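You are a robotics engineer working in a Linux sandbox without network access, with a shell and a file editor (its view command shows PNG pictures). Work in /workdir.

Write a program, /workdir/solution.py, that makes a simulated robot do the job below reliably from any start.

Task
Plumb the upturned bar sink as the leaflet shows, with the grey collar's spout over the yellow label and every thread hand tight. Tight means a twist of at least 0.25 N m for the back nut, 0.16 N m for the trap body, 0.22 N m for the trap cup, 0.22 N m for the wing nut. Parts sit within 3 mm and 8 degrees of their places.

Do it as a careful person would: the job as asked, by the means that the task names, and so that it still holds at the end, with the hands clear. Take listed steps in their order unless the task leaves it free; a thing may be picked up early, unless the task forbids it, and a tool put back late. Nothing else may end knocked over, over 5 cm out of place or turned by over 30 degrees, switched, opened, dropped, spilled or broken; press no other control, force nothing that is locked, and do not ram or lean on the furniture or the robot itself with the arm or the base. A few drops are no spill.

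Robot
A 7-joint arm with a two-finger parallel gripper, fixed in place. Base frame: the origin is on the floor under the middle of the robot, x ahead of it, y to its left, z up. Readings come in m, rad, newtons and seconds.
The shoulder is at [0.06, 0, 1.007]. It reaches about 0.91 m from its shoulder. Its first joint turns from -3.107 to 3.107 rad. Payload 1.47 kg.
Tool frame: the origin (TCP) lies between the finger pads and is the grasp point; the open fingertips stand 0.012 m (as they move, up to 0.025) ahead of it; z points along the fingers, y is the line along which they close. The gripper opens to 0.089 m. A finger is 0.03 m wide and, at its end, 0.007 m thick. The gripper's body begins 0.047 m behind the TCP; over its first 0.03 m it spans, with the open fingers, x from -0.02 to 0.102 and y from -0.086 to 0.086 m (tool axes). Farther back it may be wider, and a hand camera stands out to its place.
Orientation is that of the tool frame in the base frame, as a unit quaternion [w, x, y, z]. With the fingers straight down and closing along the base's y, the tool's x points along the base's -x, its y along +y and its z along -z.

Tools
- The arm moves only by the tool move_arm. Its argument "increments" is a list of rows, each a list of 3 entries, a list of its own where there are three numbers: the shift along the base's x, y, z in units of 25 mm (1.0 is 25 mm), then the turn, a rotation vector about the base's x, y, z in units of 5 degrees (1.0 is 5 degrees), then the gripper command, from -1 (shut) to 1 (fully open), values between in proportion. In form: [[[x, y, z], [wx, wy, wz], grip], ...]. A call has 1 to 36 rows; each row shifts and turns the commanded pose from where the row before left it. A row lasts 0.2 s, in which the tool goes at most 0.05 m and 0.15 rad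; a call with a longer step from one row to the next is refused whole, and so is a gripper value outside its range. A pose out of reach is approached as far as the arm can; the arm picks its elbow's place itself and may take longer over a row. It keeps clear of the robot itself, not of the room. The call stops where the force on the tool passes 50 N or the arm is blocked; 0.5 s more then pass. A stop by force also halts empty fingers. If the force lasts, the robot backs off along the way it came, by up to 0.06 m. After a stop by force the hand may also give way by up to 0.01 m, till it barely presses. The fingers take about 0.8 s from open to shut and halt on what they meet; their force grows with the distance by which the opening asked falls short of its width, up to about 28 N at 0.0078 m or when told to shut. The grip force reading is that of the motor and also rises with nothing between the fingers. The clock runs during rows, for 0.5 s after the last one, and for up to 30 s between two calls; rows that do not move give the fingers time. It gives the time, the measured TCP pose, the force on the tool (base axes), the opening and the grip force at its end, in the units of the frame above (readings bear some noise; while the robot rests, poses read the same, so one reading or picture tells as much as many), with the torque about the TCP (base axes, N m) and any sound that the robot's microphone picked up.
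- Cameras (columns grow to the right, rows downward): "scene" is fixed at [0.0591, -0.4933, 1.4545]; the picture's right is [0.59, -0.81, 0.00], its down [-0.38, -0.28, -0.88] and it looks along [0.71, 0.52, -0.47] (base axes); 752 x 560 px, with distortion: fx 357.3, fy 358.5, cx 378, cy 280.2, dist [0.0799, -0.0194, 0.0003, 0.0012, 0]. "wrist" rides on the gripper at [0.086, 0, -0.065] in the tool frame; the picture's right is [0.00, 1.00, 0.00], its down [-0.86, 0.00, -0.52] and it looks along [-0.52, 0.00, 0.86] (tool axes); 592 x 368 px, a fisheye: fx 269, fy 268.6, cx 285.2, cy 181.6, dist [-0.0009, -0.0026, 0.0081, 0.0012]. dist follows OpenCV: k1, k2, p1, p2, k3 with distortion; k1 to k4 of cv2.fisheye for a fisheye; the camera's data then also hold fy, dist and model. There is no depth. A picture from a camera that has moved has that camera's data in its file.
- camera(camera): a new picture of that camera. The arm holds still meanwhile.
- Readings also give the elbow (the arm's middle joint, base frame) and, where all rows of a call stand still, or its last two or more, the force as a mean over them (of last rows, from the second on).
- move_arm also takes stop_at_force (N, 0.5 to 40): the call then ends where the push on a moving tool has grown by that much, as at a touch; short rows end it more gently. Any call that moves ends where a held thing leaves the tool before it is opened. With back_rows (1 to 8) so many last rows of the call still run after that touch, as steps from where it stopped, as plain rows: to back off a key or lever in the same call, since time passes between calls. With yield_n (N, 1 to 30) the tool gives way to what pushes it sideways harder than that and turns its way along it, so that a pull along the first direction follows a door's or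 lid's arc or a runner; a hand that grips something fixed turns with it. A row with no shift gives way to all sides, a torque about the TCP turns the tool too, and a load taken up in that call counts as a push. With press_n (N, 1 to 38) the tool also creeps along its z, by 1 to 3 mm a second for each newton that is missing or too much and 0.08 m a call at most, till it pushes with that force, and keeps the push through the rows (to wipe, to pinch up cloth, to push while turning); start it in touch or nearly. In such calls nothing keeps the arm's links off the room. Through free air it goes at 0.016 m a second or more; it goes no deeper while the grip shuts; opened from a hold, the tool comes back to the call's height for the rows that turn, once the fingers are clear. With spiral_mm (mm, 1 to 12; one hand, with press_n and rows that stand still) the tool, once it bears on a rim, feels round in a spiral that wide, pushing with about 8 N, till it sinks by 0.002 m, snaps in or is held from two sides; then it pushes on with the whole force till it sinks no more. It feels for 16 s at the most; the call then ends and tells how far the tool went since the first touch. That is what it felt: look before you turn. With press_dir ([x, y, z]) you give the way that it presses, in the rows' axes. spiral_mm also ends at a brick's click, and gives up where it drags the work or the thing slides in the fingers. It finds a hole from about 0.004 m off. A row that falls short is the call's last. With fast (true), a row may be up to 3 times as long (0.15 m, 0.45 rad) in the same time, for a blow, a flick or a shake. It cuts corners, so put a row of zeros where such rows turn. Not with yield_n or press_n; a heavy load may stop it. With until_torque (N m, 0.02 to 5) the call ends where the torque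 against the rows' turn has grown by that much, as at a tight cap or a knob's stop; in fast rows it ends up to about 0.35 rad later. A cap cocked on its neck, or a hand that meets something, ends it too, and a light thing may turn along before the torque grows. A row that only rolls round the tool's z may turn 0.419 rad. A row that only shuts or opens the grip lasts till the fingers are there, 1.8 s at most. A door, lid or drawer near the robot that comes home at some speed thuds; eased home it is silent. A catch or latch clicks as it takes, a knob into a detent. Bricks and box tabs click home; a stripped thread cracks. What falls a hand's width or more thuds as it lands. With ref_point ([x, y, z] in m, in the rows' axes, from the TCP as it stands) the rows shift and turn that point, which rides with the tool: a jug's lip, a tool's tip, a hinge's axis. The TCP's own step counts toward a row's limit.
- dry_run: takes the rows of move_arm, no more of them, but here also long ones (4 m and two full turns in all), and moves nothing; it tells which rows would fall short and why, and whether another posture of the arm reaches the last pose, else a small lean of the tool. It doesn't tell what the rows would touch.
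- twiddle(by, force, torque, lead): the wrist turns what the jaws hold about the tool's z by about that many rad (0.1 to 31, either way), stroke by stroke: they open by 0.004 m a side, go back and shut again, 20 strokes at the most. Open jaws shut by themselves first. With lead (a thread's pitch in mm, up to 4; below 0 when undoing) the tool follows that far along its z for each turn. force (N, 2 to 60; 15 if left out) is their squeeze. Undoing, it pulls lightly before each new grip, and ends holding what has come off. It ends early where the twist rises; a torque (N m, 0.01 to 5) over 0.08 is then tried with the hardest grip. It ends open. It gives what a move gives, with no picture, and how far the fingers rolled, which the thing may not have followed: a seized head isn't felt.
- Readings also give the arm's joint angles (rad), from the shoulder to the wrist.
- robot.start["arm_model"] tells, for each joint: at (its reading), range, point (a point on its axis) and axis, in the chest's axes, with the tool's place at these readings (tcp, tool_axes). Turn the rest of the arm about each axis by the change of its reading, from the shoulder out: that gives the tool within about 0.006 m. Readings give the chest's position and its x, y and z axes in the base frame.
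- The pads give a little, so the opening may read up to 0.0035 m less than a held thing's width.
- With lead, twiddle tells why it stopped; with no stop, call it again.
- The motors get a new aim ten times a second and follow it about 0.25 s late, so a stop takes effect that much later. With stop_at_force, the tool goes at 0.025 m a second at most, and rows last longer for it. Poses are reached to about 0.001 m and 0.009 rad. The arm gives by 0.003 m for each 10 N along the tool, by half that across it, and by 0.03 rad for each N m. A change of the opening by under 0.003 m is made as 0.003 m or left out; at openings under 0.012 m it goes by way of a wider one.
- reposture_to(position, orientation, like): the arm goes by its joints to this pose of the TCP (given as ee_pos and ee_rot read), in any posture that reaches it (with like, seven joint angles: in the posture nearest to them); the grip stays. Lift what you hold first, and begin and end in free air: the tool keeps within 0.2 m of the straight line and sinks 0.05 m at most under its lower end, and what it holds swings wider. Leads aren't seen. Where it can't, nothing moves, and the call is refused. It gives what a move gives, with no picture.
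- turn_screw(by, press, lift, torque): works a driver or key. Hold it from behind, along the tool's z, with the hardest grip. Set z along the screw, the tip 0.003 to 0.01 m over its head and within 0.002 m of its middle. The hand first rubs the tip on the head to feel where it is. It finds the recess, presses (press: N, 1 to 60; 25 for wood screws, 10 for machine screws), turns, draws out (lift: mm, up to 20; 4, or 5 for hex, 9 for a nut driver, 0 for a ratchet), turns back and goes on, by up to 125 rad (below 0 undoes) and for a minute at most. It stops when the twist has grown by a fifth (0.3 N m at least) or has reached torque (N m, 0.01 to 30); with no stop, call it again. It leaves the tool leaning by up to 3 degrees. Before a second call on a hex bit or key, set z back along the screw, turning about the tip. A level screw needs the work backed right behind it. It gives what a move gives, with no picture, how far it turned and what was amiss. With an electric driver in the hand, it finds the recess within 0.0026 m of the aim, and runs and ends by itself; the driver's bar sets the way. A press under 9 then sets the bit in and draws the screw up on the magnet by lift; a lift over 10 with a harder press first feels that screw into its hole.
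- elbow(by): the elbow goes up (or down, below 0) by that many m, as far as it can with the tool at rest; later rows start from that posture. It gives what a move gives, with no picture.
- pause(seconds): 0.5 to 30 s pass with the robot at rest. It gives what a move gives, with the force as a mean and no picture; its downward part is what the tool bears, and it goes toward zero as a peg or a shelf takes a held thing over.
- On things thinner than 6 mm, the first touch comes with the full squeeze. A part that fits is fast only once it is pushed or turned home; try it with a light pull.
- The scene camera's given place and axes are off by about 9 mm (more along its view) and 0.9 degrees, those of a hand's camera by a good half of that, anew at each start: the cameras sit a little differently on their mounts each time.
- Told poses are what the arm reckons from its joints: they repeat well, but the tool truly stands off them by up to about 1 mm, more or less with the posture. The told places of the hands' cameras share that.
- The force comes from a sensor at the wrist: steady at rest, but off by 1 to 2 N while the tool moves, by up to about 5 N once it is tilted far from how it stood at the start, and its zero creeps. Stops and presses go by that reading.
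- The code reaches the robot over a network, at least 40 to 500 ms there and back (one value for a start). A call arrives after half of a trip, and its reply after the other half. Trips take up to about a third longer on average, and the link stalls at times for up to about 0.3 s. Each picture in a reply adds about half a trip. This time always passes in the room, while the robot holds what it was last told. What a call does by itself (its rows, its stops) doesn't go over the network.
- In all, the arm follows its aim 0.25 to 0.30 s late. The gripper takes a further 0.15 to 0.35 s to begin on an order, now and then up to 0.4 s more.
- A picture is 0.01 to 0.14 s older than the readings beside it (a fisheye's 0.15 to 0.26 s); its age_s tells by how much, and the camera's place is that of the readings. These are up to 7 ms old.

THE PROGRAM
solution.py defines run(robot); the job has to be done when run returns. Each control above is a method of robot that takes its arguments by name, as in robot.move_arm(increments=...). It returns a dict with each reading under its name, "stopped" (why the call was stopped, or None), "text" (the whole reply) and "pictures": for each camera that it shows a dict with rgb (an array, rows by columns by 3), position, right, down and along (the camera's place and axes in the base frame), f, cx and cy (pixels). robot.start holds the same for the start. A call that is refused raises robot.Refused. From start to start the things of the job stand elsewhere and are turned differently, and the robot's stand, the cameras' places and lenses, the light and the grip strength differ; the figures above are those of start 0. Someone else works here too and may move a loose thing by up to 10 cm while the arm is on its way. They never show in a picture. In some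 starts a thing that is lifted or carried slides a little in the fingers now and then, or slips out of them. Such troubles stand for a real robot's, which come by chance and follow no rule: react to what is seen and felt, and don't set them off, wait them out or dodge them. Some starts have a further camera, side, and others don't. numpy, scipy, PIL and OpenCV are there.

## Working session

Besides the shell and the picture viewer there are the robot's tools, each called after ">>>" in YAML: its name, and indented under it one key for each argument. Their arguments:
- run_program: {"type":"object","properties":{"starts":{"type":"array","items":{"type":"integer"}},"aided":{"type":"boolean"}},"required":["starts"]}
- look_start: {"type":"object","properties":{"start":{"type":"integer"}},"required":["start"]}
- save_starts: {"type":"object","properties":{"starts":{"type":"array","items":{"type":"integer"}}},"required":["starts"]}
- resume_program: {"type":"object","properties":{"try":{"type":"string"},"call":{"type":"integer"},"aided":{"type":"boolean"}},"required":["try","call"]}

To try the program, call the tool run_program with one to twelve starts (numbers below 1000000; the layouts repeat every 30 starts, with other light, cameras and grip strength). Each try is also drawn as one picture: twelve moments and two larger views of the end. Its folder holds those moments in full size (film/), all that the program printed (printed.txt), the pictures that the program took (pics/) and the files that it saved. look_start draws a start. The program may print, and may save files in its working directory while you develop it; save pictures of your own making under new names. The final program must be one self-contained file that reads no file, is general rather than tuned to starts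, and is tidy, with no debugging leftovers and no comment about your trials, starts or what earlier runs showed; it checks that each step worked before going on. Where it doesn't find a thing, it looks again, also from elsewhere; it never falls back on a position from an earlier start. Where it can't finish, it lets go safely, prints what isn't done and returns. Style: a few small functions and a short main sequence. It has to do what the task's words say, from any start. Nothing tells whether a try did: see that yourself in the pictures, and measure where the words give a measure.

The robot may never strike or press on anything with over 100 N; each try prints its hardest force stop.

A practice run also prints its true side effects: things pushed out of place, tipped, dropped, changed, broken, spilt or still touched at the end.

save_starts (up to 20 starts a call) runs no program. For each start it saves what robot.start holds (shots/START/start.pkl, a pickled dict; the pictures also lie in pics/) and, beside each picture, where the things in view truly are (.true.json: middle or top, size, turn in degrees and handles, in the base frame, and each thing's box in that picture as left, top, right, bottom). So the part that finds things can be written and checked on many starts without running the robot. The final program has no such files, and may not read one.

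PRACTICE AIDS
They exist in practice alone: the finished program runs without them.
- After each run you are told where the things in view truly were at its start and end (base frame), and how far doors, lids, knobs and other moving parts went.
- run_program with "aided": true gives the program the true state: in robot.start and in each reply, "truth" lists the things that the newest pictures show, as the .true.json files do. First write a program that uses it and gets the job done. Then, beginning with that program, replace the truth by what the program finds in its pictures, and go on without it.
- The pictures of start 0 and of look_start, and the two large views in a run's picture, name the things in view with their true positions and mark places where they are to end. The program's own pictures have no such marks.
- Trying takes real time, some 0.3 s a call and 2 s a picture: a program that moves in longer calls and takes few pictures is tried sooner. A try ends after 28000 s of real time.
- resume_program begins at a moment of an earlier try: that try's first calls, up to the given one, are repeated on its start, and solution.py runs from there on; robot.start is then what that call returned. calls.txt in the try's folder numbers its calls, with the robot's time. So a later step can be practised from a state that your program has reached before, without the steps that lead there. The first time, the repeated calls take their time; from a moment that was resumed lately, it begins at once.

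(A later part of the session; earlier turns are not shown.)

```bash
cd /workdir; wc -l src/*; cat src/1_model* src/2_sight*
```

```text
  304 src/1_model.py
  158 src/2_sight.py
  181 src/3_arm.py
  193 src/4_bench.py
  195 src/5_pick.py
  319 src/6_fit.py
 1350 total
"""Plumb an upturned bar sink as its leaflet shows, by the wrist camera and by touch.

Poses are 4 x 4 matrices in the base frame; lengths are in m, angles in rad.
"""
from dataclasses import dataclass
from itertools import product

import cv2
import numpy as np
from numpy.linalg import inv, norm
from scipy.optimize import least_squares
from scipy.spatial.transform import Rotation


class Trouble(Exception):
    """A step did not work."""


# ---------------------------------------------------------------- geometry

def frame(pos, yaw=0.0, pitch=0.0, roll=0.0):
    pose = np.eye(4)
    pose[:3, :3] = Rotation.from_euler("ZYX", [yaw, pitch, roll]).as_matrix()
    pose[:len(pos), 3] = pos
    return pose


def hand(pos, yaw, tilt=0.0, roll=0.0):
    """A tool pose: fingers down, the camera on the side of yaw, leaning back by tilt."""
    return frame(pos, yaw, -tilt, np.pi + roll)


def nudge(change):
    """The pose made of a shift and a rotation vector."""
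    pose = frame(change[:3])
    pose[:3, :3] = Rotation.from_rotvec(change[3:]).as_matrix()
    return pose


def raised(pose, by):
    return frame((0, 0, by)) @ pose


def carry(pose, points):
    return np.asarray(points) @ pose[:3, :3].T + pose[:3, 3]


def unit(vectors):
    return vectors / (norm(vectors, axis=-1, keepdims=True) + 1e-12)


def wrap(angle):
    return (angle + np.pi) % (2 * np.pi) - np.pi


def heading(pose):
    return np.arctan2(pose[1, 0], pose[0, 0])


def grid(centre, reach, cell, z=0.0):
    steps = np.arange(-round(reach / cell), round(reach / cell) + 1) * cell
    x, y = np.meshgrid(steps + centre[0], steps + centre[1])
    return np.dstack([x, y, np.full_like(x, z)])


def outside(boxes, points):
    """Distance in plan from rounded boxes, each (x, y, half length, half width, rounding)."""
    gaps = []
    for x, y, half_x, half_y, rounding in boxes:
        beyond = abs(points[..., :2] - (x, y)) - (half_x, half_y)
        gaps.append(norm(np.maximum(beyond, 0), axis=-1) + np.minimum(beyond.max(-1), 0) - rounding)
    return np.min(gaps, axis=0)


def disc(radius):
    return [(0, 0, 0, 0, radius)]


# An outline has one row for each point of an edge: the point, its tangent, the side that it is seen from
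# and, where the point lies on the axis of a rod, the rod's radius.

def circle(radius, z, side=0):
    """A level circle, seen from above (side 0), from outside (1) or from inside (-1)."""
    angles = np.linspace(0, 2 * np.pi, 60, endpoint=False)
    out = np.c_[np.cos(angles), np.sin(angles), 0 * angles]
    facing = side * out if side else np.tile((0, 0, 1), (len(out), 1))
    return np.hstack([radius * out + (0, 0, z), np.cross((0, 0, 1), out), facing, 0 * out[:, :1]])


def line(start, end, z, count):
    start, end = np.r_[start, z], np.r_[end, z]
    return np.hstack([np.linspace(start, end, count), np.tile([*unit(end - start), 0, 0, 1, 0], (count, 1))])


def rod(start, end, radius, count):
    axis = unit(np.subtract(end, start))
    return np.array([[*point, *(side * axis), 0, 0, 0, radius] for point in np.linspace(start, end, count) for side in (1, -1)])


def rectangle(x0, x1, half, z, corner, count):
    return np.vstack([line((x0 + corner, y), (x1 - corner, y), z, count) for y in (-half, half)]
                     + [line((x, corner - half), (x, half - corner), z, count) for x in (x0, x1)])


def ring(radius, bore, height):
    """The edges of a flat ring, as its rounded corners show them."""
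    return np.vstack([circle(radius, height), circle(bore, height - 0.0004), circle(radius, 0.0003, 1), circle(bore, 0.0005, -1)])


def barrel(radius, foot, top):
    """The flanks and the ends of a cylinder that is seen from the side."""
    return np.vstack([circle(radius, foot, 1), circle(radius, top, 1), rod((0, 0, foot + 0.003), (0, 0, top - 0.003), radius, 15)])


def placed(outline, pose):
    rot = pose[:3, :3].T
    return np.hstack([carry(pose, outline[:, :3]), outline[:, 3:6] @ rot, outline[:, 6:9] @ rot, outline[:, 9:]])


# ---------------------------------------------------------------- the things of the job

TABLE = 0.74
FLANGE = 0.743
RAILS = 0.756

# Brightness, red over blue and green over both, as logarithms against the table's colour: middle and spread.
COLOURS = {
    "table": ((0, 0, 0), (9, 0.12, 9)),
    "blue": ((0, -0.7, 0), (9, 0.3, 9)),
    "red": ((0, 1.15, -0.27), (9, 0.5, 0.14)),
    "brass": ((0, 1.1, 0.25), (9, 0.5, 0.12)),
    "yellow": ((0.2, 1.35, 0.44), (0.5, 0.5, 0.16)),
    "wood": ((0, 0.78, 0.06), (9, 0.25, 0.06)),
    "white": ((0.4, 0.3, 0), (0.7, 0.13, 0.08)),
    "steel": ((0.2, 0.27, 0), (9, 0.13, 0.08)),
    "grey": ((-0.2, 0.19, 0), (0.7, 0.09, 0.08)),
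    "black": ((-0.9, 0.35, 0), (0.45, 0.3, 0.1)),
}


@dataclass(eq=False)
class Shape:
    """How a thing looks and what room it takes, in its own frame."""
    name: str
    colour: str
    boxes: list                 # its plan
    height: float
    levels: tuple = (0,)        # heights at which the plan is looked for
    bore: float = 0.0
    period: float = 0.0         # the turn after which it looks the same, 0 if round
    outline: np.ndarray = None
    origin: float = 0.0         # height of its frame over what it lies on

    @property
    def radius(self):
        return max(np.hypot(abs(x) + half_x, abs(y) + half_y) + rounding for x, y, half_x, half_y, rounding in self.boxes)

    @property
    def middle(self):
        return np.array([*self.boxes[0][:2], 0])

    def yaws(self, step):
        return np.arange(0, self.period, step) if self.period else [0]


@dataclass(eq=False)
class Part(Shape):
    """A shape that is picked up."""
    width: float = 0.0          # between the fingers
    tips: float = 0.0           # height of the fingertips in its frame
    grip_x: float = 0.0
    sides: tuple = (0,)         # 0: it is taken across its width; 1 or -1: by its wall on that side
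    along: bool = False         # the fingers have to lie along its x
    becomes: Shape = None       # if it is not upright: what it is once the hand has tipped it
    laid: np.ndarray = None     # the frame of that in this one
    tilt: float = 0.0           # of the hand that takes it for that
    crown: np.ndarray = None    # its round top edges, if it hides the mouth that it goes on

    @property
    def soft(self):
        return 0 not in self.sides


@dataclass
class Step:
    """Where a part goes. Heights are those of the part's foot."""
    part: Part
    post: float                 # place of the stud or the tail along the sink's x
    mouth: np.ndarray           # outline of what it goes over or into
    rim: float                  # height of that mouth
    rests: float                # where it stops when lowered
    seat: float                 # where it ends
    yaw: float = None           # its turn against the sink, if that matters
    turn: float = 0.0           # length of its thread
    twist: float = 0.0          # torque to tighten it to
    push: float = None          # opening of the fingers that push it home


def rubber(name, colour, bore, height):
    return Part(name, colour, disc(0.029), height, (height,), bore, outline=ring(0.029, bore, height - 0.0007),
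                width=0.058, tips=0.001, sides=(1, -1))


LABEL_EDGE = rectangle(-0.069, -0.047, 0.02, 0.1002, 0.002, 10)
FLANGE_EDGE = rectangle(-0.1147, 0.1847, 0.1147, 0.0027, 0.03, 30)
TAIL_EDGE = circle(0.01775, 0.156)
NECK_EDGE = np.vstack([circle(0.0227, 0.074), circle(0.0168, 0.074)])
BODY_EDGE = np.vstack([NECK_EDGE, circle(0.0285, 0.058, 1), rod((0, -0.036, 0.0425), (0, -0.058, 0.0425), 0.0155, 12)])
TUBE_EDGE = np.vstack([circle(0.0159, 0.075), circle(0.01275, 0.075)])
CUP_EDGE = circle(0.0283, 0.052)

SINK = Shape("sink", "steel", [(0.035, 0, 0.135, 0.1, 0.015)], 0.004, (0.003,), period=2 * np.pi,
             outline=np.vstack([TAIL_EDGE, LABEL_EDGE, FLANGE_EDGE]))
LABEL = Shape("label", "yellow", [(-0.058, 0, 0.011, 0.02, 0)], 0.1, (0.1,))
BOWL = Shape("bowl", "steel", [(0, 0, 0.047, 0.047, 0.05)], 0.1)
REST = Shape("seal rest", "wood", [(0, 0, 0.075, 0.075, 0)], 0.016, (0.008,), period=np.pi / 2)
LEAFLET = Shape("leaflet", "white", [(0, 0, 0.21, 0.011, 0)], 0.03, (0.01,), period=np.pi)

WASHER = Part("blue washer", "blue", disc(0.021), 0.004, (0.004,), 0.0045, outline=ring(0.0208, 0.0045, 0.0034),
              width=0.042, tips=-0.002)
DISC = Part("clamp disc", "steel", disc(0.022), 0.009, (0.001, 0.009), outline=ring(0.0216, 0.0053, 0.0089),
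            width=0.044, tips=0.002)
WING_NUT = Part("wing nut", "brass", disc(0.009) + [(0, 0, 0.02, 0.002, 0)], 0.02, (0.005, 0.015), period=np.pi,
                outline=np.vstack([ring(0.0085, 0.0049, 0.011)] + [line((0.013 * x, y), (0.019 * x, y), 0.018, 6)
                                                                   for x in (-1, 1) for y in (-0.002, 0.002)]),
                width=0.018, tips=0.004, along=True)
GASKETS = [rubber(f"{which} black gasket", "black", 0.022, 0.005) for which in ("lower", "upper")]
COLLAR = Part("overflow collar", "grey", disc(0.028) + [(0.04, 0, 0.016, 0.0085, 0)], 0.018, (0.002, 0.016), 0.022,
              period=2 * np.pi, width=0.056, tips=0.004, sides=(0, 1, -1),
              outline=np.vstack([ring(0.028, 0.0218, 0.017), rod((0.034, 0, 0.009), (0.054, 0, 0.009), 0.0085, 15)]))
NUT = Part("back nut", "white", disc(0.028), 0.012, (0.001, 0.012), 0.0215, outline=ring(0.028, 0.0218, 0.0109),
           width=0.056, tips=0.0025)
BODY = Part("trap body", "white", disc(0.028) + [(0, -0.04, 0.015, 0.0205, 0)], 0.074, (0.03, 0.055),
            period=2 * np.pi, outline=BODY_EDGE, width=0.0453, tips=0.061, crown=NECK_EDGE)
SEAL = rubber("red seal", "red", 0.0235, 0.004)
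TUBE = Part("dip tube", "grey", disc(0.016), 0.075, (0.002, 0.04, 0.075),
            outline=np.vstack([TUBE_EDGE, circle(0.0159, 0, 1)]), width=0.0318, tips=0.055, crown=TUBE_EDGE)
CUP = Part("trap cup", "white", disc(0.029), 0.057, (0.002, 0.052), width=0.057, tips=0.035,
           outline=np.vstack([CUP_EDGE, circle(0.0283, 0, 1)]), crown=CUP_EDGE)



def leaning(lean, spin=0.0, foot=()):
    """The frame of a part that is spun about its axis and leans towards x."""
    return frame(foot, 0, lean) @ frame((), spin)


def fallen(part, lie, edges, boxes, origin, height, laid=None, **hold):
    """A part as it lies when it is not upright; unless laid says otherwise, the hand tips it the whole way back."""
    hold = dict(period=2 * np.pi, along=True, width=part.width, becomes=part) | hold
    return Part(part.name, part.colour, boxes, height, outline=placed(edges, lie), origin=origin,
                laid=lie if laid is None else laid, **hold)


def lying_body(side):
    boxes = [(0.029, 0, 0.029, 0.028, 0), (0.066, 0, 0.008, 0.0225, 0), (0.0425, 0.045 * side, 0.015, 0.0155, 0)]
    return fallen(BODY, leaning(np.pi / 2, np.pi / 2 + 1.36 * side), BODY_SIDE, boxes, 0.028, 0.029, tips=-0.011, grip_x=0.076)


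def upside_down(lying, height, edges):
    """A round part with its open foot up; the hand lays it on its side."""
    return Part(lying.name, "white", disc(0.029), height, (0.6 * height, height), outline=edges, width=0.057,
                tips=height - 0.024, becomes=lying, laid=leaning(1.3, 0, (0, 0, height)))


BODY_SIDE = np.vstack([BODY_EDGE, rod((0, 0, 0.003), (0, 0, 0.03), 0.028, 12)])
WING_SIDE = np.vstack([placed(np.vstack([circle(0.0085, 0), circle(0.0049, 0)]), leaning(np.pi))]
                      + [placed(rectangle(*span, 0.0062, 0.002, 0.001, 8), frame((0, 0, 0.0135), 0, 0, np.pi / 2))
                         for span in ((-0.0198, -0.0085), (0.0085, 0.0198))])
LYING_BODY = lying_body(-1)
LYING_CUP = fallen(CUP, leaning(np.pi / 2), np.vstack([barrel(0.0285, 0, 0.05), circle(0.0235, 0.057, 1)]),
                   [(0.026, 0, 0.026, 0.0285, 0), (0.054, 0, 0.003, 0.025, 0)], 0.0285, 0.029, leaning(1.38), tips=-0.011, grip_x=0.05)

# The ways in which a part may lie about, the usual one first.
FORMS = {part: [part] for part in (WASHER, SEAL, *GASKETS, DISC, NUT, COLLAR)} | {
    CUP: [CUP, LYING_CUP, upside_down(LYING_CUP, 0.057, np.vstack([circle(0.0285, 0.057), circle(0.023, 0.057)]))],
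    BODY: [LYING_BODY, BODY, lying_body(1),
           fallen(BODY, leaning(0.68, np.pi / 2), BODY_SIDE, [(0.028, 0, 0.036, 0.022, 0.006)], 0.018, 0.055,
                  levels=(0.015, 0.035), width=0.057, tips=0.024, grip_x=0.03),
           upside_down(LYING_BODY, 0.076, np.vstack([circle(0.0275, 0.076), circle(0.022, 0.076)]))],
    WING_NUT: [WING_NUT, fallen(WING_NUT, leaning(2.23, np.pi / 2), WING_SIDE, [(0.003, 0, 0.007, 0.009, 0), (0.0105, 0, 0.006, 0.02, 0)],
                                0.014, 0.008, leaning(1.63, np.pi / 2), levels=(-0.005,), width=0.04, tips=-0.012, grip_x=0.008, tilt=-0.35)],
    TUBE: [TUBE, fallen(TUBE, leaning(np.pi / 2, 0, (-0.0375, 0, 0)), barrel(0.0159, 0, 0.075), [(0, 0, 0.0375, 0.016, 0)],
                        0.016, 0.016, period=np.pi, tips=-0.009, grip_x=0.033)],
}

STUD = 0.145
ON_TAIL = dict(post=0, mouth=TAIL_EDGE, rim=0.896)
ON_STUD = dict(post=STUD, mouth=FLANGE_EDGE, rim=0.774)
ON_NECK = dict(post=0, mouth=placed(NECK_EDGE, frame((0, 0, 0.142))), rim=0.956)
STEPS = [
    Step(WASHER, **ON_STUD, rests=0.747, seat=0.744, push=0.022),
    Step(DISC, **ON_STUD, rests=0.748, seat=0.748, push=0.022),
    Step(WING_NUT, **ON_STUD, rests=0.7645, seat=0.757, turn=40.0, twist=0.32),
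    Step(GASKETS[0], **ON_TAIL, rests=0.896, seat=0.840, push=0.048),
    Step(COLLAR, **ON_TAIL, rests=0.845, seat=0.845, yaw=np.pi),
    Step(GASKETS[1], **ON_TAIL, rests=0.896, seat=0.863, push=0.048),
    Step(NUT, **ON_TAIL, rests=0.875, seat=0.868, turn=18.5, twist=0.36),
    Step(BODY, **ON_TAIL, rests=0.889, seat=0.882, yaw=3.22, turn=18.5, twist=0.26),
    Step(SEAL, **ON_NECK, rests=0.956, seat=0.940, push=0.051),
    Step(TUBE, **ON_NECK, rests=0.9065, seat=0.9065, push=0.02),
    Step(CUP, 0, placed(TUBE_EDGE, frame((0, 0, 0.1665))), 0.9815, rests=0.9535, seat=0.944, turn=18.5, twist=0.32),
]


# ---------------------------------------------------------------- sight

PLAN, SPACE, YAW, MOUNT = [0, 1], [0, 1, 2], [5], [6, 7, 8, 9, 10, 11]      # what a fit may change


class View:
    """A wrist picture that can be read at any point of the room."""

    def __init__(self, picture, mount):
        self.picture, self.mount = picture, mount
        self.told = frame(picture["position"])
        self.told[:3, :3] = Rotation.from_matrix(np.transpose([picture[k] for k in ("right", "down", "along")])).as_matrix()
        self.rgb = cv2.GaussianBlur(np.asarray(picture["rgb"], np.float32), (0, 0), 0.6)
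        red, green, blue = np.log(self.rgb + 4).transpose(2, 0, 1)
        self.tones = np.dstack([(red + green + blue) / 3, red - blue, green - (red + blue) / 2])
        self.tones[self.fingers()] = np.nan

    @property
    def pose(self):
        return self.told @ nudge(self.mount)

    def fingers(self):
        """The broad dark patches that reach from the picture's lower edge up to the fingertips."""
        grey = self.rgb.mean(2)
        dark = cv2.morphologyEx(np.uint8(grey < 0.45 * np.median(grey)), cv2.MORPH_OPEN, np.ones((9, 9), np.uint8))
        dark[:int(self.picture["cy"]) + 20] = 0
        patches = cv2.connectedComponents(dark)[1]
        return cv2.dilate(np.uint8(np.isin(patches, patches[-12:]) & (patches > 0)), np.ones((5, 5), np.uint8)) > 0

    def sample(self, image, points):
        seen, lens = carry(inv(self.pose), points), self.picture
        radius = np.hypot(seen[..., 0], seen[..., 1]) + 1e-9
        angle = np.arctan2(radius, seen[..., 2])
        scale = angle * np.polyval([*lens["dist"][::-1], 1.0], angle ** 2) / radius
        columns = np.float32(lens["f"] * scale * seen[..., 0] + lens["cx"])
        rows = np.float32(lens["fy"] * scale * seen[..., 1] + lens["cy"])
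        return cv2.remap(image, columns, rows, cv2.INTER_LINEAR, borderValue=(np.nan,) * 3)

    def facing(self, outline):
        return (np.sum(outline[:, 6:9] * unit(self.pose[:3, 3] - outline[:, :3]), axis=1) > 0.1) | (outline[:, 9] > 0)

    def rays(self, outline):
        """The ray from the lens to each point of an outline, and the direction across the edge there."""
        rays = outline[:, :3] - self.pose[:3, 3]
        across = unit(np.cross(outline[:, 3:6], rays))
        return rays + across * outline[:, 9:], across

    def contrast(self, outline, shifts):
        """How sharply the colour changes across each point of an outline, for each of some shifts."""
        rays, across = self.rays(outline)
        points = self.pose[:3, 3] + rays[:, None] + shifts
        step = 0.8 * (across * norm(rays, axis=1, keepdims=True) / self.picture["f"])[:, None]
        return np.nan_to_num(norm(self.sample(self.rgb, points + step) - self.sample(self.rgb, points - step), axis=-1))

    def edges(self, outline, reach):
        """The sharpest edge near each point: the plane through it and the lens, and whether there is one."""
        rays, across = self.rays(outline)
        shifts = across[:, None] * np.linspace(-reach, reach, 41)[:, None]
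        contrast = self.contrast(outline, shifts)
        best = contrast.argmax(1)
        planes = unit(np.cross(outline[:, 3:6], rays + shifts[np.arange(len(best)), best])) @ self.pose[:3, :3]
        return planes, (best > 0) & (best < 40) & (contrast.max(1) > 8) & self.facing(outline)


def refine(views, outline, pose, free, reaches):
    """Pull an outline onto the edges in some views. Free are entries of the pose's change (0 to 5) and of the
    camera's mount (6 to 11). Gives the pose and the share of the outline that lies on an edge."""
    mount = views[0].mount
    for reach in reaches:
        found = [view.edges(placed(outline, pose), reach) for view in views]

        def misses(values):
            change = np.zeros(12)
            change[free] = values
            points = carry(pose @ nudge(change[:6]), outline[:, :3])
            pixels = []
            for view, (planes, ok) in zip(views, found):
                seen = carry(inv(view.pose @ nudge(change[6:])), points)
                pixels.append((view.picture["f"] * (np.sum(planes * seen, 1) + outline[:, 9]) / norm(seen, axis=1))[ok])
            return np.concatenate([*pixels, 30 * values])

        best = least_squares(misses, np.zeros(len(free)), loss="cauchy", f_scale=max(0.4, 200 * reach), x_scale=0.001)
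        change = np.zeros(12)
        change[free] = best.x
        pose = pose @ nudge(change[:6])
        mount += change[6:]
    in_sight = sum(np.sum(view.facing(placed(outline, pose))) for view in views)
    return pose, np.sum(abs(best.fun[:-len(free)]) < 0.8) / max(in_sight, 1)


def trace(view, outline, pose, reach, turns=(0,)):
    """Find an outline within reach of where it should be, and turned by about one of some turns."""
    shifts = grid((0, 0), reach, 0.001).reshape(-1, 3)
    best = (-1, pose)
    for turn in turns:
        turned = pose @ frame((), turn)
        seen = placed(outline, turned)
        support = np.sqrt(np.minimum(view.contrast(seen[view.facing(seen)], shifts), 60)).mean(0)
        if support.max() > best[0]:
            best = support.max(), frame(shifts[support.argmax()]) @ turned
    return refine([view], outline, best[1], PLAN + YAW * (len(turns) > 1), (0.0013, 0.001, 0.001))


def table_tone(views):
    """The colour of the table: the bluest large surface in front of the robot."""
    points = grid((0.6, 0.15), 0.3, 0.005, TABLE)
    tones = np.vstack([view.sample(view.tones, points).reshape(-1, 3) for view in views])
    tones = tones[np.isfinite(tones[:, 0])]
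    return np.median(tones[tones[:, 1] < np.percentile(tones[:, 1], 40)], axis=0)


def likeness(views, white_point, colour, points):
    """How much points look like a colour, 0 to 1, with most trust in the views from straight above."""
    middle, spread = COLOURS[colour]
    total, weights = 0.0, 0.02
    for view in views:
        like = np.exp(-np.sum(((view.sample(view.tones, points) - white_point - middle) / spread) ** 2, axis=-1) ** 2)
        weight = np.isfinite(like) * unit(view.pose[:3, 3] - points)[..., 2] ** 4
        total, weights = total + weight * np.nan_to_num(like), weights + weight
    return total / weights


def matches(views, white_point, shape, points, yaws):
    """For each yaw and each point of a grid: how much more of its colour lies within the shape than round it."""
    cell = points[0, 1, 0] - points[0, 0, 0]
    band = max(0.007, 3 * cell)
    seen = np.mean([likeness(views, white_point, shape.colour, points + (0, 0, z)) for z in shape.levels], axis=0)
    near = grid((0, 0), shape.radius + band, cell)
    scores = []
    for yaw in yaws:
        gap = outside(shape.boxes, carry(frame((), -yaw), near))
        if shape.bore:
            gap = np.maximum(gap, shape.bore - norm(near, axis=-1))
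        face = np.clip(0.5 - gap / cell, 0, 1)
        rim = np.clip(0.5 - (gap - band) / cell, 0, 1) - face
        scores.append(cv2.filter2D(seen, -1, face / face.sum() - rim / rim.sum(), borderType=cv2.BORDER_CONSTANT))
    return np.array(scores)



def best_match(scores, points, yaws):
    yaw, *cell = np.unravel_index(scores.argmax(), scores.shape)
    return scores.max(), frame(points[tuple(cell)], yaws[yaw])


def recognise(view, white_point, form, middle, ground):
    """Fit a form near a place, by its colour and then by its edges. Gives how well each fits, and the pose."""
    points, yaws = grid(middle, 0.07 + form.radius, 0.002, ground + form.origin), form.yaws(0.1)
    near = [norm(points[..., :2] + carry(frame((), yaw), form.middle)[:2] - middle, axis=-1) < 0.025 for yaw in yaws]
    score, pose = best_match(matches([view], white_point, form, points, yaws) * near, points, yaws)
    pivot = frame(form.middle)
    outline, pose = placed(form.outline, inv(pivot)), pose @ pivot
    turns = np.arange(-0.15, 0.16, 0.03) if form.period else [0]
    if form.height > 0.025 or form.becomes:
        pose, turns = trace(view, outline, pose, 0.018)[0], form.yaws(0.05)
    pose, share = trace(view, outline, pose, 0.007, turns)
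    return score, share, pose @ inv(pivot)
```

```bash
cd /workdir; cat src/3_arm* src/4_bench*
```

```text
# ---------------------------------------------------------------- the arm

WRIST_LIMIT = 2.9       # of the last joint, either way
SQUEEZE = 0.011         # the fingers are told to shut by this much less than a part's width
CROSSING = 0.56         # the wrist keeps within this radius while the arm swings round


def tip(width):
    """How far the fingertips stand ahead of the TCP at an opening."""
    return np.sqrt(0.055 ** 2 - (width / 2 - 0.009) ** 2) - 0.0297


def hand_balls(width, tool):
    """Balls that cover the fingers, the gripper and the camera at a tool pose, each as its middle and radius."""
    finger = [(x, width / 2 + y, z, radius) for x in (-0.011, 0, 0.011) for y, z, radius in (
        (0.004, tip(width) - 0.004, 0.004), (0.006, tip(width) - 0.018, 0.007), (0.013, -0.02, 0.012), (0.029, -0.04, 0.013))]
    body = [(0, 0.035, -0.075, 0.03), (0, 0, -0.13, 0.045), (0.045, 0, -0.1, 0.025), (0.086, 0, -0.085, 0.027)]
    balls = np.vstack([np.array(finger + body) * (1, side, 1, 1) for side in (1, -1)])
    return np.c_[carry(tool, balls[:, :3]), balls[:, 3]]


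class Arm:
    """The robot, with the pose that it was last told (aim) and the one that it reads (pose)."""

    def __init__(self, robot):
        self.robot, start = robot, robot.start
        model, chest = start["arm_model"], frame(start["chest position"])
        chest[:3, :3] = np.transpose(start["chest axes"])
        self.zero, self.limits = np.array(model["at"]), np.array(model["range"]).T
        self.pivots, self.axes = carry(chest, model["point"]), unit(np.array(model["axis"]) @ chest[:3, :3].T)
        self.tool = frame(carry(chest, model["tcp"]))
        self.tool[:3, :3] = chest[:3, :3] @ np.transpose(model["tool_axes"])
        self.width = start["opening"]
        self.read(start)
        self.aim = self.pose

    def read(self, reply):
        w, x, y, z = reply["ee_rot"]
        self.pose = frame(reply["ee_pos"])
        self.pose[:3, :3] = Rotation.from_quat([x, y, z, w]).as_matrix()
        self.joints, self.opening = np.array(reply["joint angles"]), reply["opening"]
        self.twist, self.stopped = reply["torque"][2], reply["stopped"]
        self.holds = reply["grip_force"] > 0.7 and self.opening > 0.002

    def chain(self, joints):
        """The tool's pose, and each joint's pivot and axis."""
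        pose, pivots, axes = np.eye(4), [], []
        turns = Rotation.from_rotvec(self.axes * (joints - self.zero)[:, None]).as_matrix()
        for turn, pivot, axis in zip(turns, self.pivots, self.axes):
            pivots.append(carry(pose, pivot))
            axes.append(pose[:3, :3] @ axis)
            pose = pose @ np.vstack([np.c_[turn, pivot - turn @ pivot], (0, 0, 0, 1)])
        return pose @ self.tool, np.array(pivots), np.array(axes)

    def bearing(self, pos):
        return np.arctan2(*(pos[:2] - self.pivots[0, :2])[::-1])

    def outwards(self, pose, by):
        return frame(by * unit(pose[:2, 3] - self.pivots[0, :2])) @ pose

    def posture(self, goal):
        """Joint angles for a pose with the elbow up, or None."""
        bearing = self.bearing(goal[:3, 3])
        side = np.sign(np.sin(np.arctan2(goal[1, 2], goal[0, 2]) - bearing))
        joints = np.array([bearing, 0.3, 0, 1.5, 0, 1, wrap(bearing - heading(goal))] if goal[2, 2] < -0.3 else
                          [bearing - 0.5 * side, 0.6, 0, 2.1, 1.6 * side, 1.6, -2.8 * side])
        for _ in range(40):
            pose, pivots, axes = self.chain(joints)
            error = np.r_[(goal - pose)[:3, 3], 0.3 * Rotation.from_matrix(goal[:3, :3] @ pose[:3, :3].T).as_rotvec()]
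            if norm(error) < 0.0005:
                return joints
            rates = np.r_[np.cross(axes, pose[:3, 3] - pivots).T, 0.3 * axes.T] * (1, 1, 0, 1, 1, 1, 1)
            change = rates.T @ np.linalg.solve(rates @ rates.T + 1e-4 * np.eye(6), error)
            joints = np.clip(joints + change * min(1, 0.4 / abs(change).max()), *self.limits)
        return None

    def reaches(self, goal):
        """Whether a pose can be held with something to spare in the arm's length and in the wrist."""
        postures = (self.posture(self.outwards(goal, by)) for by in (0.008, 0))
        return all(joints is not None and abs(joints[6]) < WRIST_LIMIT + 0.05 and joints[5] > 0.15 for joints in postures)

    def balls(self, goal, width):
        """Balls that cover the hand and the forearm at a pose."""
        _, pivots, axes = self.chain(self.posture(goal))
        spans = (pivots[3:5], pivots[5] + np.outer((-0.05, 0.05), axes[5]), carry(goal, [(0, 0, -0.15), (0, 0, -0.27)]))
        links = np.vstack([np.linspace(*span, 6) for span in spans])
        return np.vstack([hand_balls(width, goal), np.c_[links, np.full(len(links), 0.048)]])

    def send(self, shift, turn, count, still=0, **options):
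        """Shift and turn the aim in equal rows. Tells whether the call was stopped."""
        grip = float(np.clip(self.width / 0.0444 - 1, -1, 1))
        row = [(np.array(shift) / count / 0.025).tolist(), (np.degrees(turn) / count / 5).tolist(), grip]
        self.read(self.robot.move_arm(increments=[row] * count + [[[0, 0, 0], [0, 0, 0], grip]] * still, **options))
        rot, self.aim = Rotation.from_rotvec(turn).as_matrix() @ self.aim[:3, :3], frame(self.aim[:3, 3] + shift)
        self.aim[:3, :3] = rot
        if self.stopped or "press_n" in options:
            self.aim = self.pose
        return bool(self.stopped)

    def go(self, goal, width=None, step=0.04, still=0, **options):
        """Move straight to a pose. Tells whether the call was stopped."""
        self.width = self.width if width is None else width
        shift, turn = (goal - self.aim)[:3, 3], Rotation.from_matrix(goal[:3, :3] @ self.aim[:3, :3].T).as_rotvec()
        count = int(np.clip(np.ceil(max(norm(shift) / step, norm(turn) / 0.13)), 1, 36 - still))
        return self.send(shift, turn, count, still, **options)

    def move(self, goal, width=None, **options):
        """Move straight through free air, and once more if the hand ends a little off."""
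        for _ in range(2):
            stopped = self.go(goal, width, **options)
            miss = norm((goal - self.pose)[:3, 3])
            if miss < 0.0016 and not stopped:
                return
            self.aim = self.pose
            if stopped or miss > 0.012:
                raise Trouble(f"the hand did not get through ({self.stopped})")

    def feel(self, goal, force=4.0, step=0.003):
        """Move slowly until the pose or a touch. Tells whether it touched."""
        return self.go(goal, step=step, stop_at_force=force)

    def grip(self, width):
        self.go(self.aim, width, still=2)

    def clamp(self, width, tolerance=0.005):
        """Shut the fingers on a thing. Tells whether something of that width is between them."""
        self.grip(max(width - SQUEEZE, 0))
        return self.holds and abs(self.opening - width) < tolerance

    def roll(self, angle, rate=0.4, lead=0.0, **options):
        """Turn the upright hand clockwise as seen from above, by rate in each row, sinking by lead for each rad."""
        self.send((0, 0, -lead * angle), (0, 0, -angle), int(np.clip(np.ceil(abs(angle) / rate), 1, 36)), **options)

    def settle(self, goal, point):
        """Creep until a point that rides with the tool stands where it does at the goal."""
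        for _ in range(4):
            error = carry(goal, point) - carry(self.pose, point)
            if norm(error[:2]) < 0.0004:
                break
            self.send(0.6 * error, (0, 0, 0), 1, still=1)
        self.aim = goal

    def way_up(self, pose, height):
        """Poses that lead from a pose up to a height, drawing in as far as the arm's length asks."""
        way = [pose]
        while way[-1][2, 3] < height - 0.001:
            near_limit = self.posture(self.outwards(way[-1], 0.1)) is None
            above = raised(way[-1], min(height - way[-1][2, 3], 0.07 if near_limit else 1))
            way.append(next((p for p in (self.outwards(above, -by) for by in np.arange(0, 0.12, 0.01))
                             if self.posture(self.outwards(p, 0.008)) is not None), above))
        wrist = norm(carry(way[-1], (0, 0, -0.2))[:2] - self.pivots[0, :2])
        return way[1:] + [self.outwards(way[-1], CROSSING - wrist)] * int(wrist > CROSSING + 0.005)

    def swing(self, goal, joints, splits=2):
        """Go to a pose by the joints, in two halves if the robot finds no way at once."""
        x, y, z, w = Rotation.from_matrix(goal[:3, :3]).as_quat()
        try:
            self.read(self.robot.reposture_to(position=goal[:3, 3].tolist(), orientation=[w, x, y, z], like=joints.tolist()))
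        except self.robot.Refused:
            if not splits:
                raise
            middle = (self.joints + joints) / 2
            half_way = self.chain(middle)[0]
            self.swing(raised(half_way, (goal - half_way)[2, 3]), middle, splits - 1)
            self.swing(goal, joints, splits - 1)
        self.aim = self.pose if self.stopped else goal
        if self.stopped:
            raise Trouble(f"a move was stopped ({self.stopped})")

    def travel(self, goal, height, width=None):
        """Rise to a height, swing over and come down to a pose, ready to stop at a touch."""
        for pose in self.way_up(self.aim, height):
            self.move(pose)
        first, *rest = [goal, *self.way_up(goal, height)][::-1]
        joints = self.posture(first)
        if joints is None:
            raise Trouble("a pose is out of reach")
        self.swing(first, joints)
        for pose in rest or [goal]:
            self.move(pose, width, stop_at_force=8)

# ---------------------------------------------------------------- what lies where

SURVEY_HEIGHT = 1.04
SURVEY = [(0.45, 0, -0.45), (0.45, 0, 0.25), (0.45, 0, 0.9),            # radius, tilt, bearing
          (0.62, 0.54, 0.95), (0.62, 0.54, 0.48), (0.62, 0.54, 0), (0.62, 0.54, -0.5)]
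CALIBRATION = [(0, -0.05, 0, 1.0), (-2, 0, 0.06, 1.0), (-2, 0, 0, 0.95),  # turn, ahead, aside, height
               (0, 0, 0, 0.95), (2, 0, 0, 0.95), (2, 0, -0.06, 1.0)]
AREA = (0.6, 0.15), 0.6


class Bench:
    """The things on the table, as the wrist camera last showed them."""

    def __init__(self, arm):
        self.arm, self.mount = arm, np.zeros(6)
        self.poses, self.loose, self.ghosts = {}, list(FORMS), []
        self.stack = [(BOWL.boxes, TABLE + BOWL.height), (disc(0.021), ON_TAIL["rim"])]
        self.top, self.turned = ON_TAIL["rim"], 0.0
        self.views = self.white_point = self.held = None

    def cruise(self, hang=0.025):
        """A height of the TCP at which something that hangs from it passes over everything."""
        return self.top + hang + 0.05

    def post(self, step, z):
        return carry(self.poses[SINK], (step.post, 0, z - TABLE))

    def form(self, part):
        """The form in which a part lies there, or None."""
        return next((form for form in FORMS[part] if form in self.poses), None)

    def look(self):
        return View(self.arm.robot.camera(camera="wrist")["pictures"]["wrist"], self.mount)

    def look_round(self, offset=0.0):
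        self.views = []
        for radius, tilt, bearing in SURVEY:
            pos = carry(frame(self.arm.pivots[0, :2], bearing + offset), (radius, 0, max(SURVEY_HEIGHT, self.cruise())))
            self.arm.travel(hand(pos, bearing + offset, tilt), pos[2])
            self.views.append(self.look())
        self.white_point = table_tone(self.views)

    def calibrate(self):
        """Learn how the camera sits on its mount from pictures of the sink."""
        sink, views = self.poses[SINK], []
        for turn, ahead, aside, z in CALIBRATION:
            yaw = self.arm.bearing(sink[:3, 3]) + turn
            self.arm.travel(hand(carry(frame(sink[:2, 3], yaw), (ahead, -aside, z)), yaw), z)
            views.append(self.look())
        marks = np.vstack([TAIL_EDGE, LABEL_EDGE])
        seen = np.concatenate([trace(view, marks, sink, 0.03)[0][:2, 3] for view in views])
        terms = np.vstack([np.c_[np.eye(2), -view.pose[:2, :2]] for view in views])
        sink[:2, 3], self.mount[:2] = np.split(np.linalg.lstsq(terms, seen, rcond=None)[0], 2)
        sink, share = refine(views, marks, sink, PLAN + YAW + MOUNT, (0.006, 0.004, 0.002))
        if share < 0.65:
            self.mount[:] = 0
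            raise Trouble("the sink's edges do not fit the pictures")
        self.poses[SINK] = refine(views, SINK.outline, sink, PLAN + YAW + MOUNT, (0.004, 0.002, 0.0012))[0]
        note("calibrated", SINK, self.poses[SINK], share=share)

    def search(self, shape, weight, ground=TABLE, area=AREA, cell=0.003, also=None):
        """The best place for a shape in the last look round: its score and pose."""
        points, yaws = grid(*area, cell, ground + shape.origin), shape.yaws(0.05 if cell > 0.004 else 0.1)
        return best_match(sum(matches(self.views, self.white_point, s, points, yaws) for s in (shape, also) if s) * weight(points), points, yaws)

    def gap(self, shape, points):
        return outside(shape.boxes, carry(inv(self.poses[shape]), points))

    def find_sink(self):
        score, pose = self.search(SINK, lambda p: 1, cell=0.006, also=LABEL)
        if score < 0.3:
            raise Trouble("the sink is not in sight")
        self.poses[SINK] = refine(self.views, SINK.outline, pose, PLAN + YAW, (0.008, 0.004, 0.002))[0]

    def find_furniture(self):
        """The leaflet, turned so that it leans away along its y, and the seal rest."""
        leaflet = self.search(LEAFLET, lambda p: (self.gap(SINK, p) > 0.01) & (p[..., 0] > 0.6), cell=0.006)[1]
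        self.poses[LEAFLET] = leaflet @ frame((), np.pi * (leaflet[0, 1] < 0))
        earlier, self.poses[REST] = self.poses.get(REST), self.search(REST, lambda p: 1)[1]
        if earlier is not None:
            self.turn_rest(heading(earlier))

    def turn_rest(self, rails):
        rest = self.poses[REST]
        self.poses[REST] = rest @ frame((), np.round((rails - heading(rest)) / (np.pi / 2)) * np.pi / 2)

    def grounds(self, form, lost):
        """Where a form may lie, each as a height, an area and a weight for the places in it."""
        def off_posts(points):
            return outside(disc(0.04) + [(STUD, 0, 0, 0, 0.028)], carry(inv(self.poses[SINK]), points)) > 0

        def off_bowl(points):
            return outside(BOWL.boxes, carry(inv(self.poses[SINK]), points))

        yield TABLE, AREA, lambda p: (self.gap(REST, p) > 0) & (self.gap(SINK, p) > 0.008 * (not lost))
        if lost or form.height < 0.006:
            yield RAILS, (self.poses[REST][:2, 3], 0.18), lambda p: self.gap(REST, p) < 0
        if lost:
            round_sink = self.poses[SINK][:2, 3], 0.3
            yield FLANGE, round_sink, lambda p: 0.7 * off_posts(p) * (self.gap(SINK, p) < 0) * (off_bowl(p) > 0.01)
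            yield TABLE + BOWL.height, round_sink, lambda p: 0.7 * off_posts(p) * (off_bowl(p) < -0.015)

    def free(self, points):
        """Whether places lie within reach, before the leaflet and away from the parts found so far."""
        behind = carry(inv(self.poses[LEAFLET]), points)
        hidden = (abs(behind[..., 0]) < 0.22) & (behind[..., 1] > 0)
        taken = np.any([self.gap(shape, points) < 0.008 for shape in self.poses if shape not in (SINK, REST)], axis=0)
        return ~hidden & ~taken & (norm(points[..., :2] - self.arm.pivots[0, :2], axis=-1) < 0.9)

    def find_parts(self, lost):
        """Find each loose part. Those that had a place come first and are rather looked for there. A lost part comes
        last and is looked for in every form and on top of things, but less where it has just been missed."""
        known = {part: (form, self.poses.pop(form)[:3, 3]) for part in self.loose if (form := self.form(part))}
        for part in sorted(self.loose, key=lambda part: (part is lost, part not in known)):
            usual, place = known.get(part, (FORMS[part][0], 0))

            def trust(points):
                missed = np.any([norm(points[..., :2] - ghost, axis=-1) < 0.025 for ghost in self.ghosts], axis=0)
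                return self.free(points) * (1 + 0.7 * (norm(points - place, axis=-1) < 0.012)) * (1 - 0.7 * missed * (part is lost))

            options = [(*self.search(form, lambda p: trust(p) * weight(p), ground, area), form)
                       for form in (FORMS[part] if part is lost else [usual]) for ground, area, weight in self.grounds(form, part is lost)]
            score, pose, form = max(options, key=lambda option: option[0])
            note("survey", form, pose, score=score)
            if score > 0.15:
                self.poses[form] = pose
            elif part is lost:
                self.ghosts = []

    def survey(self, offset, lost):
        self.look_round(offset)
        self.find_sink()
        if not self.mount.any():
            self.calibrate()
        first = REST not in self.poses
        self.find_furniture()
        self.find_parts(lost)
        if first and all(part in self.poses for part in GASKETS):
            between = self.poses[GASKETS[0]] - self.poses[GASKETS[1]]
            self.turn_rest(np.arctan2(between[1, 3], between[0, 3]))

    def locate(self, part):
        """Look closely at a part under the hand: in which form and where does it lie?"""
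        view, thought = self.look(), self.form(part)
        pose = self.poses.pop(thought)
        middle, ground = carry(pose, thought.middle)[:2], pose[2, 3] - thought.origin
        options = [(*recognise(view, self.white_point, form, middle, ground), form) for form in FORMS[part]]
        score, share, pose, form = max(options, key=lambda o: o[1] * min(o[0], 0.3) * (1.2 if o[3] is thought else 1))
        note("locate", form, pose, score=score, share=share, form=FORMS[part].index(form), all=[o[:2] for o in options])
        if score < 0.15 or share < 0.3:
            self.ghosts.append(middle)
            raise Trouble("it is not where it was seen")
        self.poses[form] = pose

    def track_sink(self, view, mouth):
        """Follow the sink's small shifts by the mouth that the next part goes on."""
        sink = trace(view, mouth, self.poses[SINK], 0.008)[0]
        sink = refine([view], np.vstack([mouth, LABEL_EDGE]), sink, PLAN + YAW, (0.003, 0.002))[0]
        sink, share = refine([view], mouth, sink, PLAN + YAW, (0.001, 0.001))
        note("track", SINK, sink, share=share)
        if share < 0.25:
            raise Trouble("the sink is not where it was seen")
        self.poses[SINK] = sink

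    def obstacles(self, but):
        """Upright prisms, each as a pose, a plan and the height of its top."""
        prisms = [(self.poses[SINK], boxes, top) for boxes, top in self.stack if SINK not in but]
        prisms += [(self.poses[LEAFLET], [(0, 0.016 * k, 0.21, 0.012, 0)], TABLE + 0.023 * (k + 1)) for k in range(12)]
        return prisms + [(pose, shape.boxes, pose[2, 3] + shape.height) for shape, pose in self.poses.items() if shape not in but]

    def clearance(self, balls, but=(), ground=TABLE):
        """The least gap between some balls and the things that stand higher than a ground; the table counts for all
        but the fingers."""
        over_table = (balls[:, 2] - balls[:, 3] - TABLE)[balls[:, 3] > 0.02]
        gaps = [prism_gap(balls, pose, boxes, top) for pose, boxes, top in self.obstacles(but) if top > ground + 0.002]
        return min(over_table.min(initial=1), *gaps)

    def open_places(self):
        """Bare places on the table within easy reach, the roomiest first."""
        points = grid(*AREA, 0.01, TABLE)
        bare = cv2.erode(likeness(self.views, self.white_point, "table", points), np.ones((11, 11), np.uint8)) > 0.5
        radius = norm(points[..., :2] - self.arm.pivots[0, :2], axis=-1)
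        points = points[::3, ::3][(bare & (radius > 0.36) & (radius < 0.62))[::3, ::3]]
        room = np.min([outside(boxes, carry(inv(pose), points)) for pose, boxes, _ in self.obstacles(())], axis=0)
        way = norm(points - self.arm.pose[:3, 3], axis=1)
        return [points[i] for i in np.argsort(0.05 * way - np.minimum(room, 0.13)) if room[i] > 0.06]


def prism_gap(balls, pose, boxes, top):
    side, above = outside(boxes, carry(inv(pose), balls[:, :3])), balls[:, 2] - top
    return np.min(np.where((side > 0) & (above > 0), np.hypot(side, above), np.maximum(side, above)) - balls[:, 3])
```

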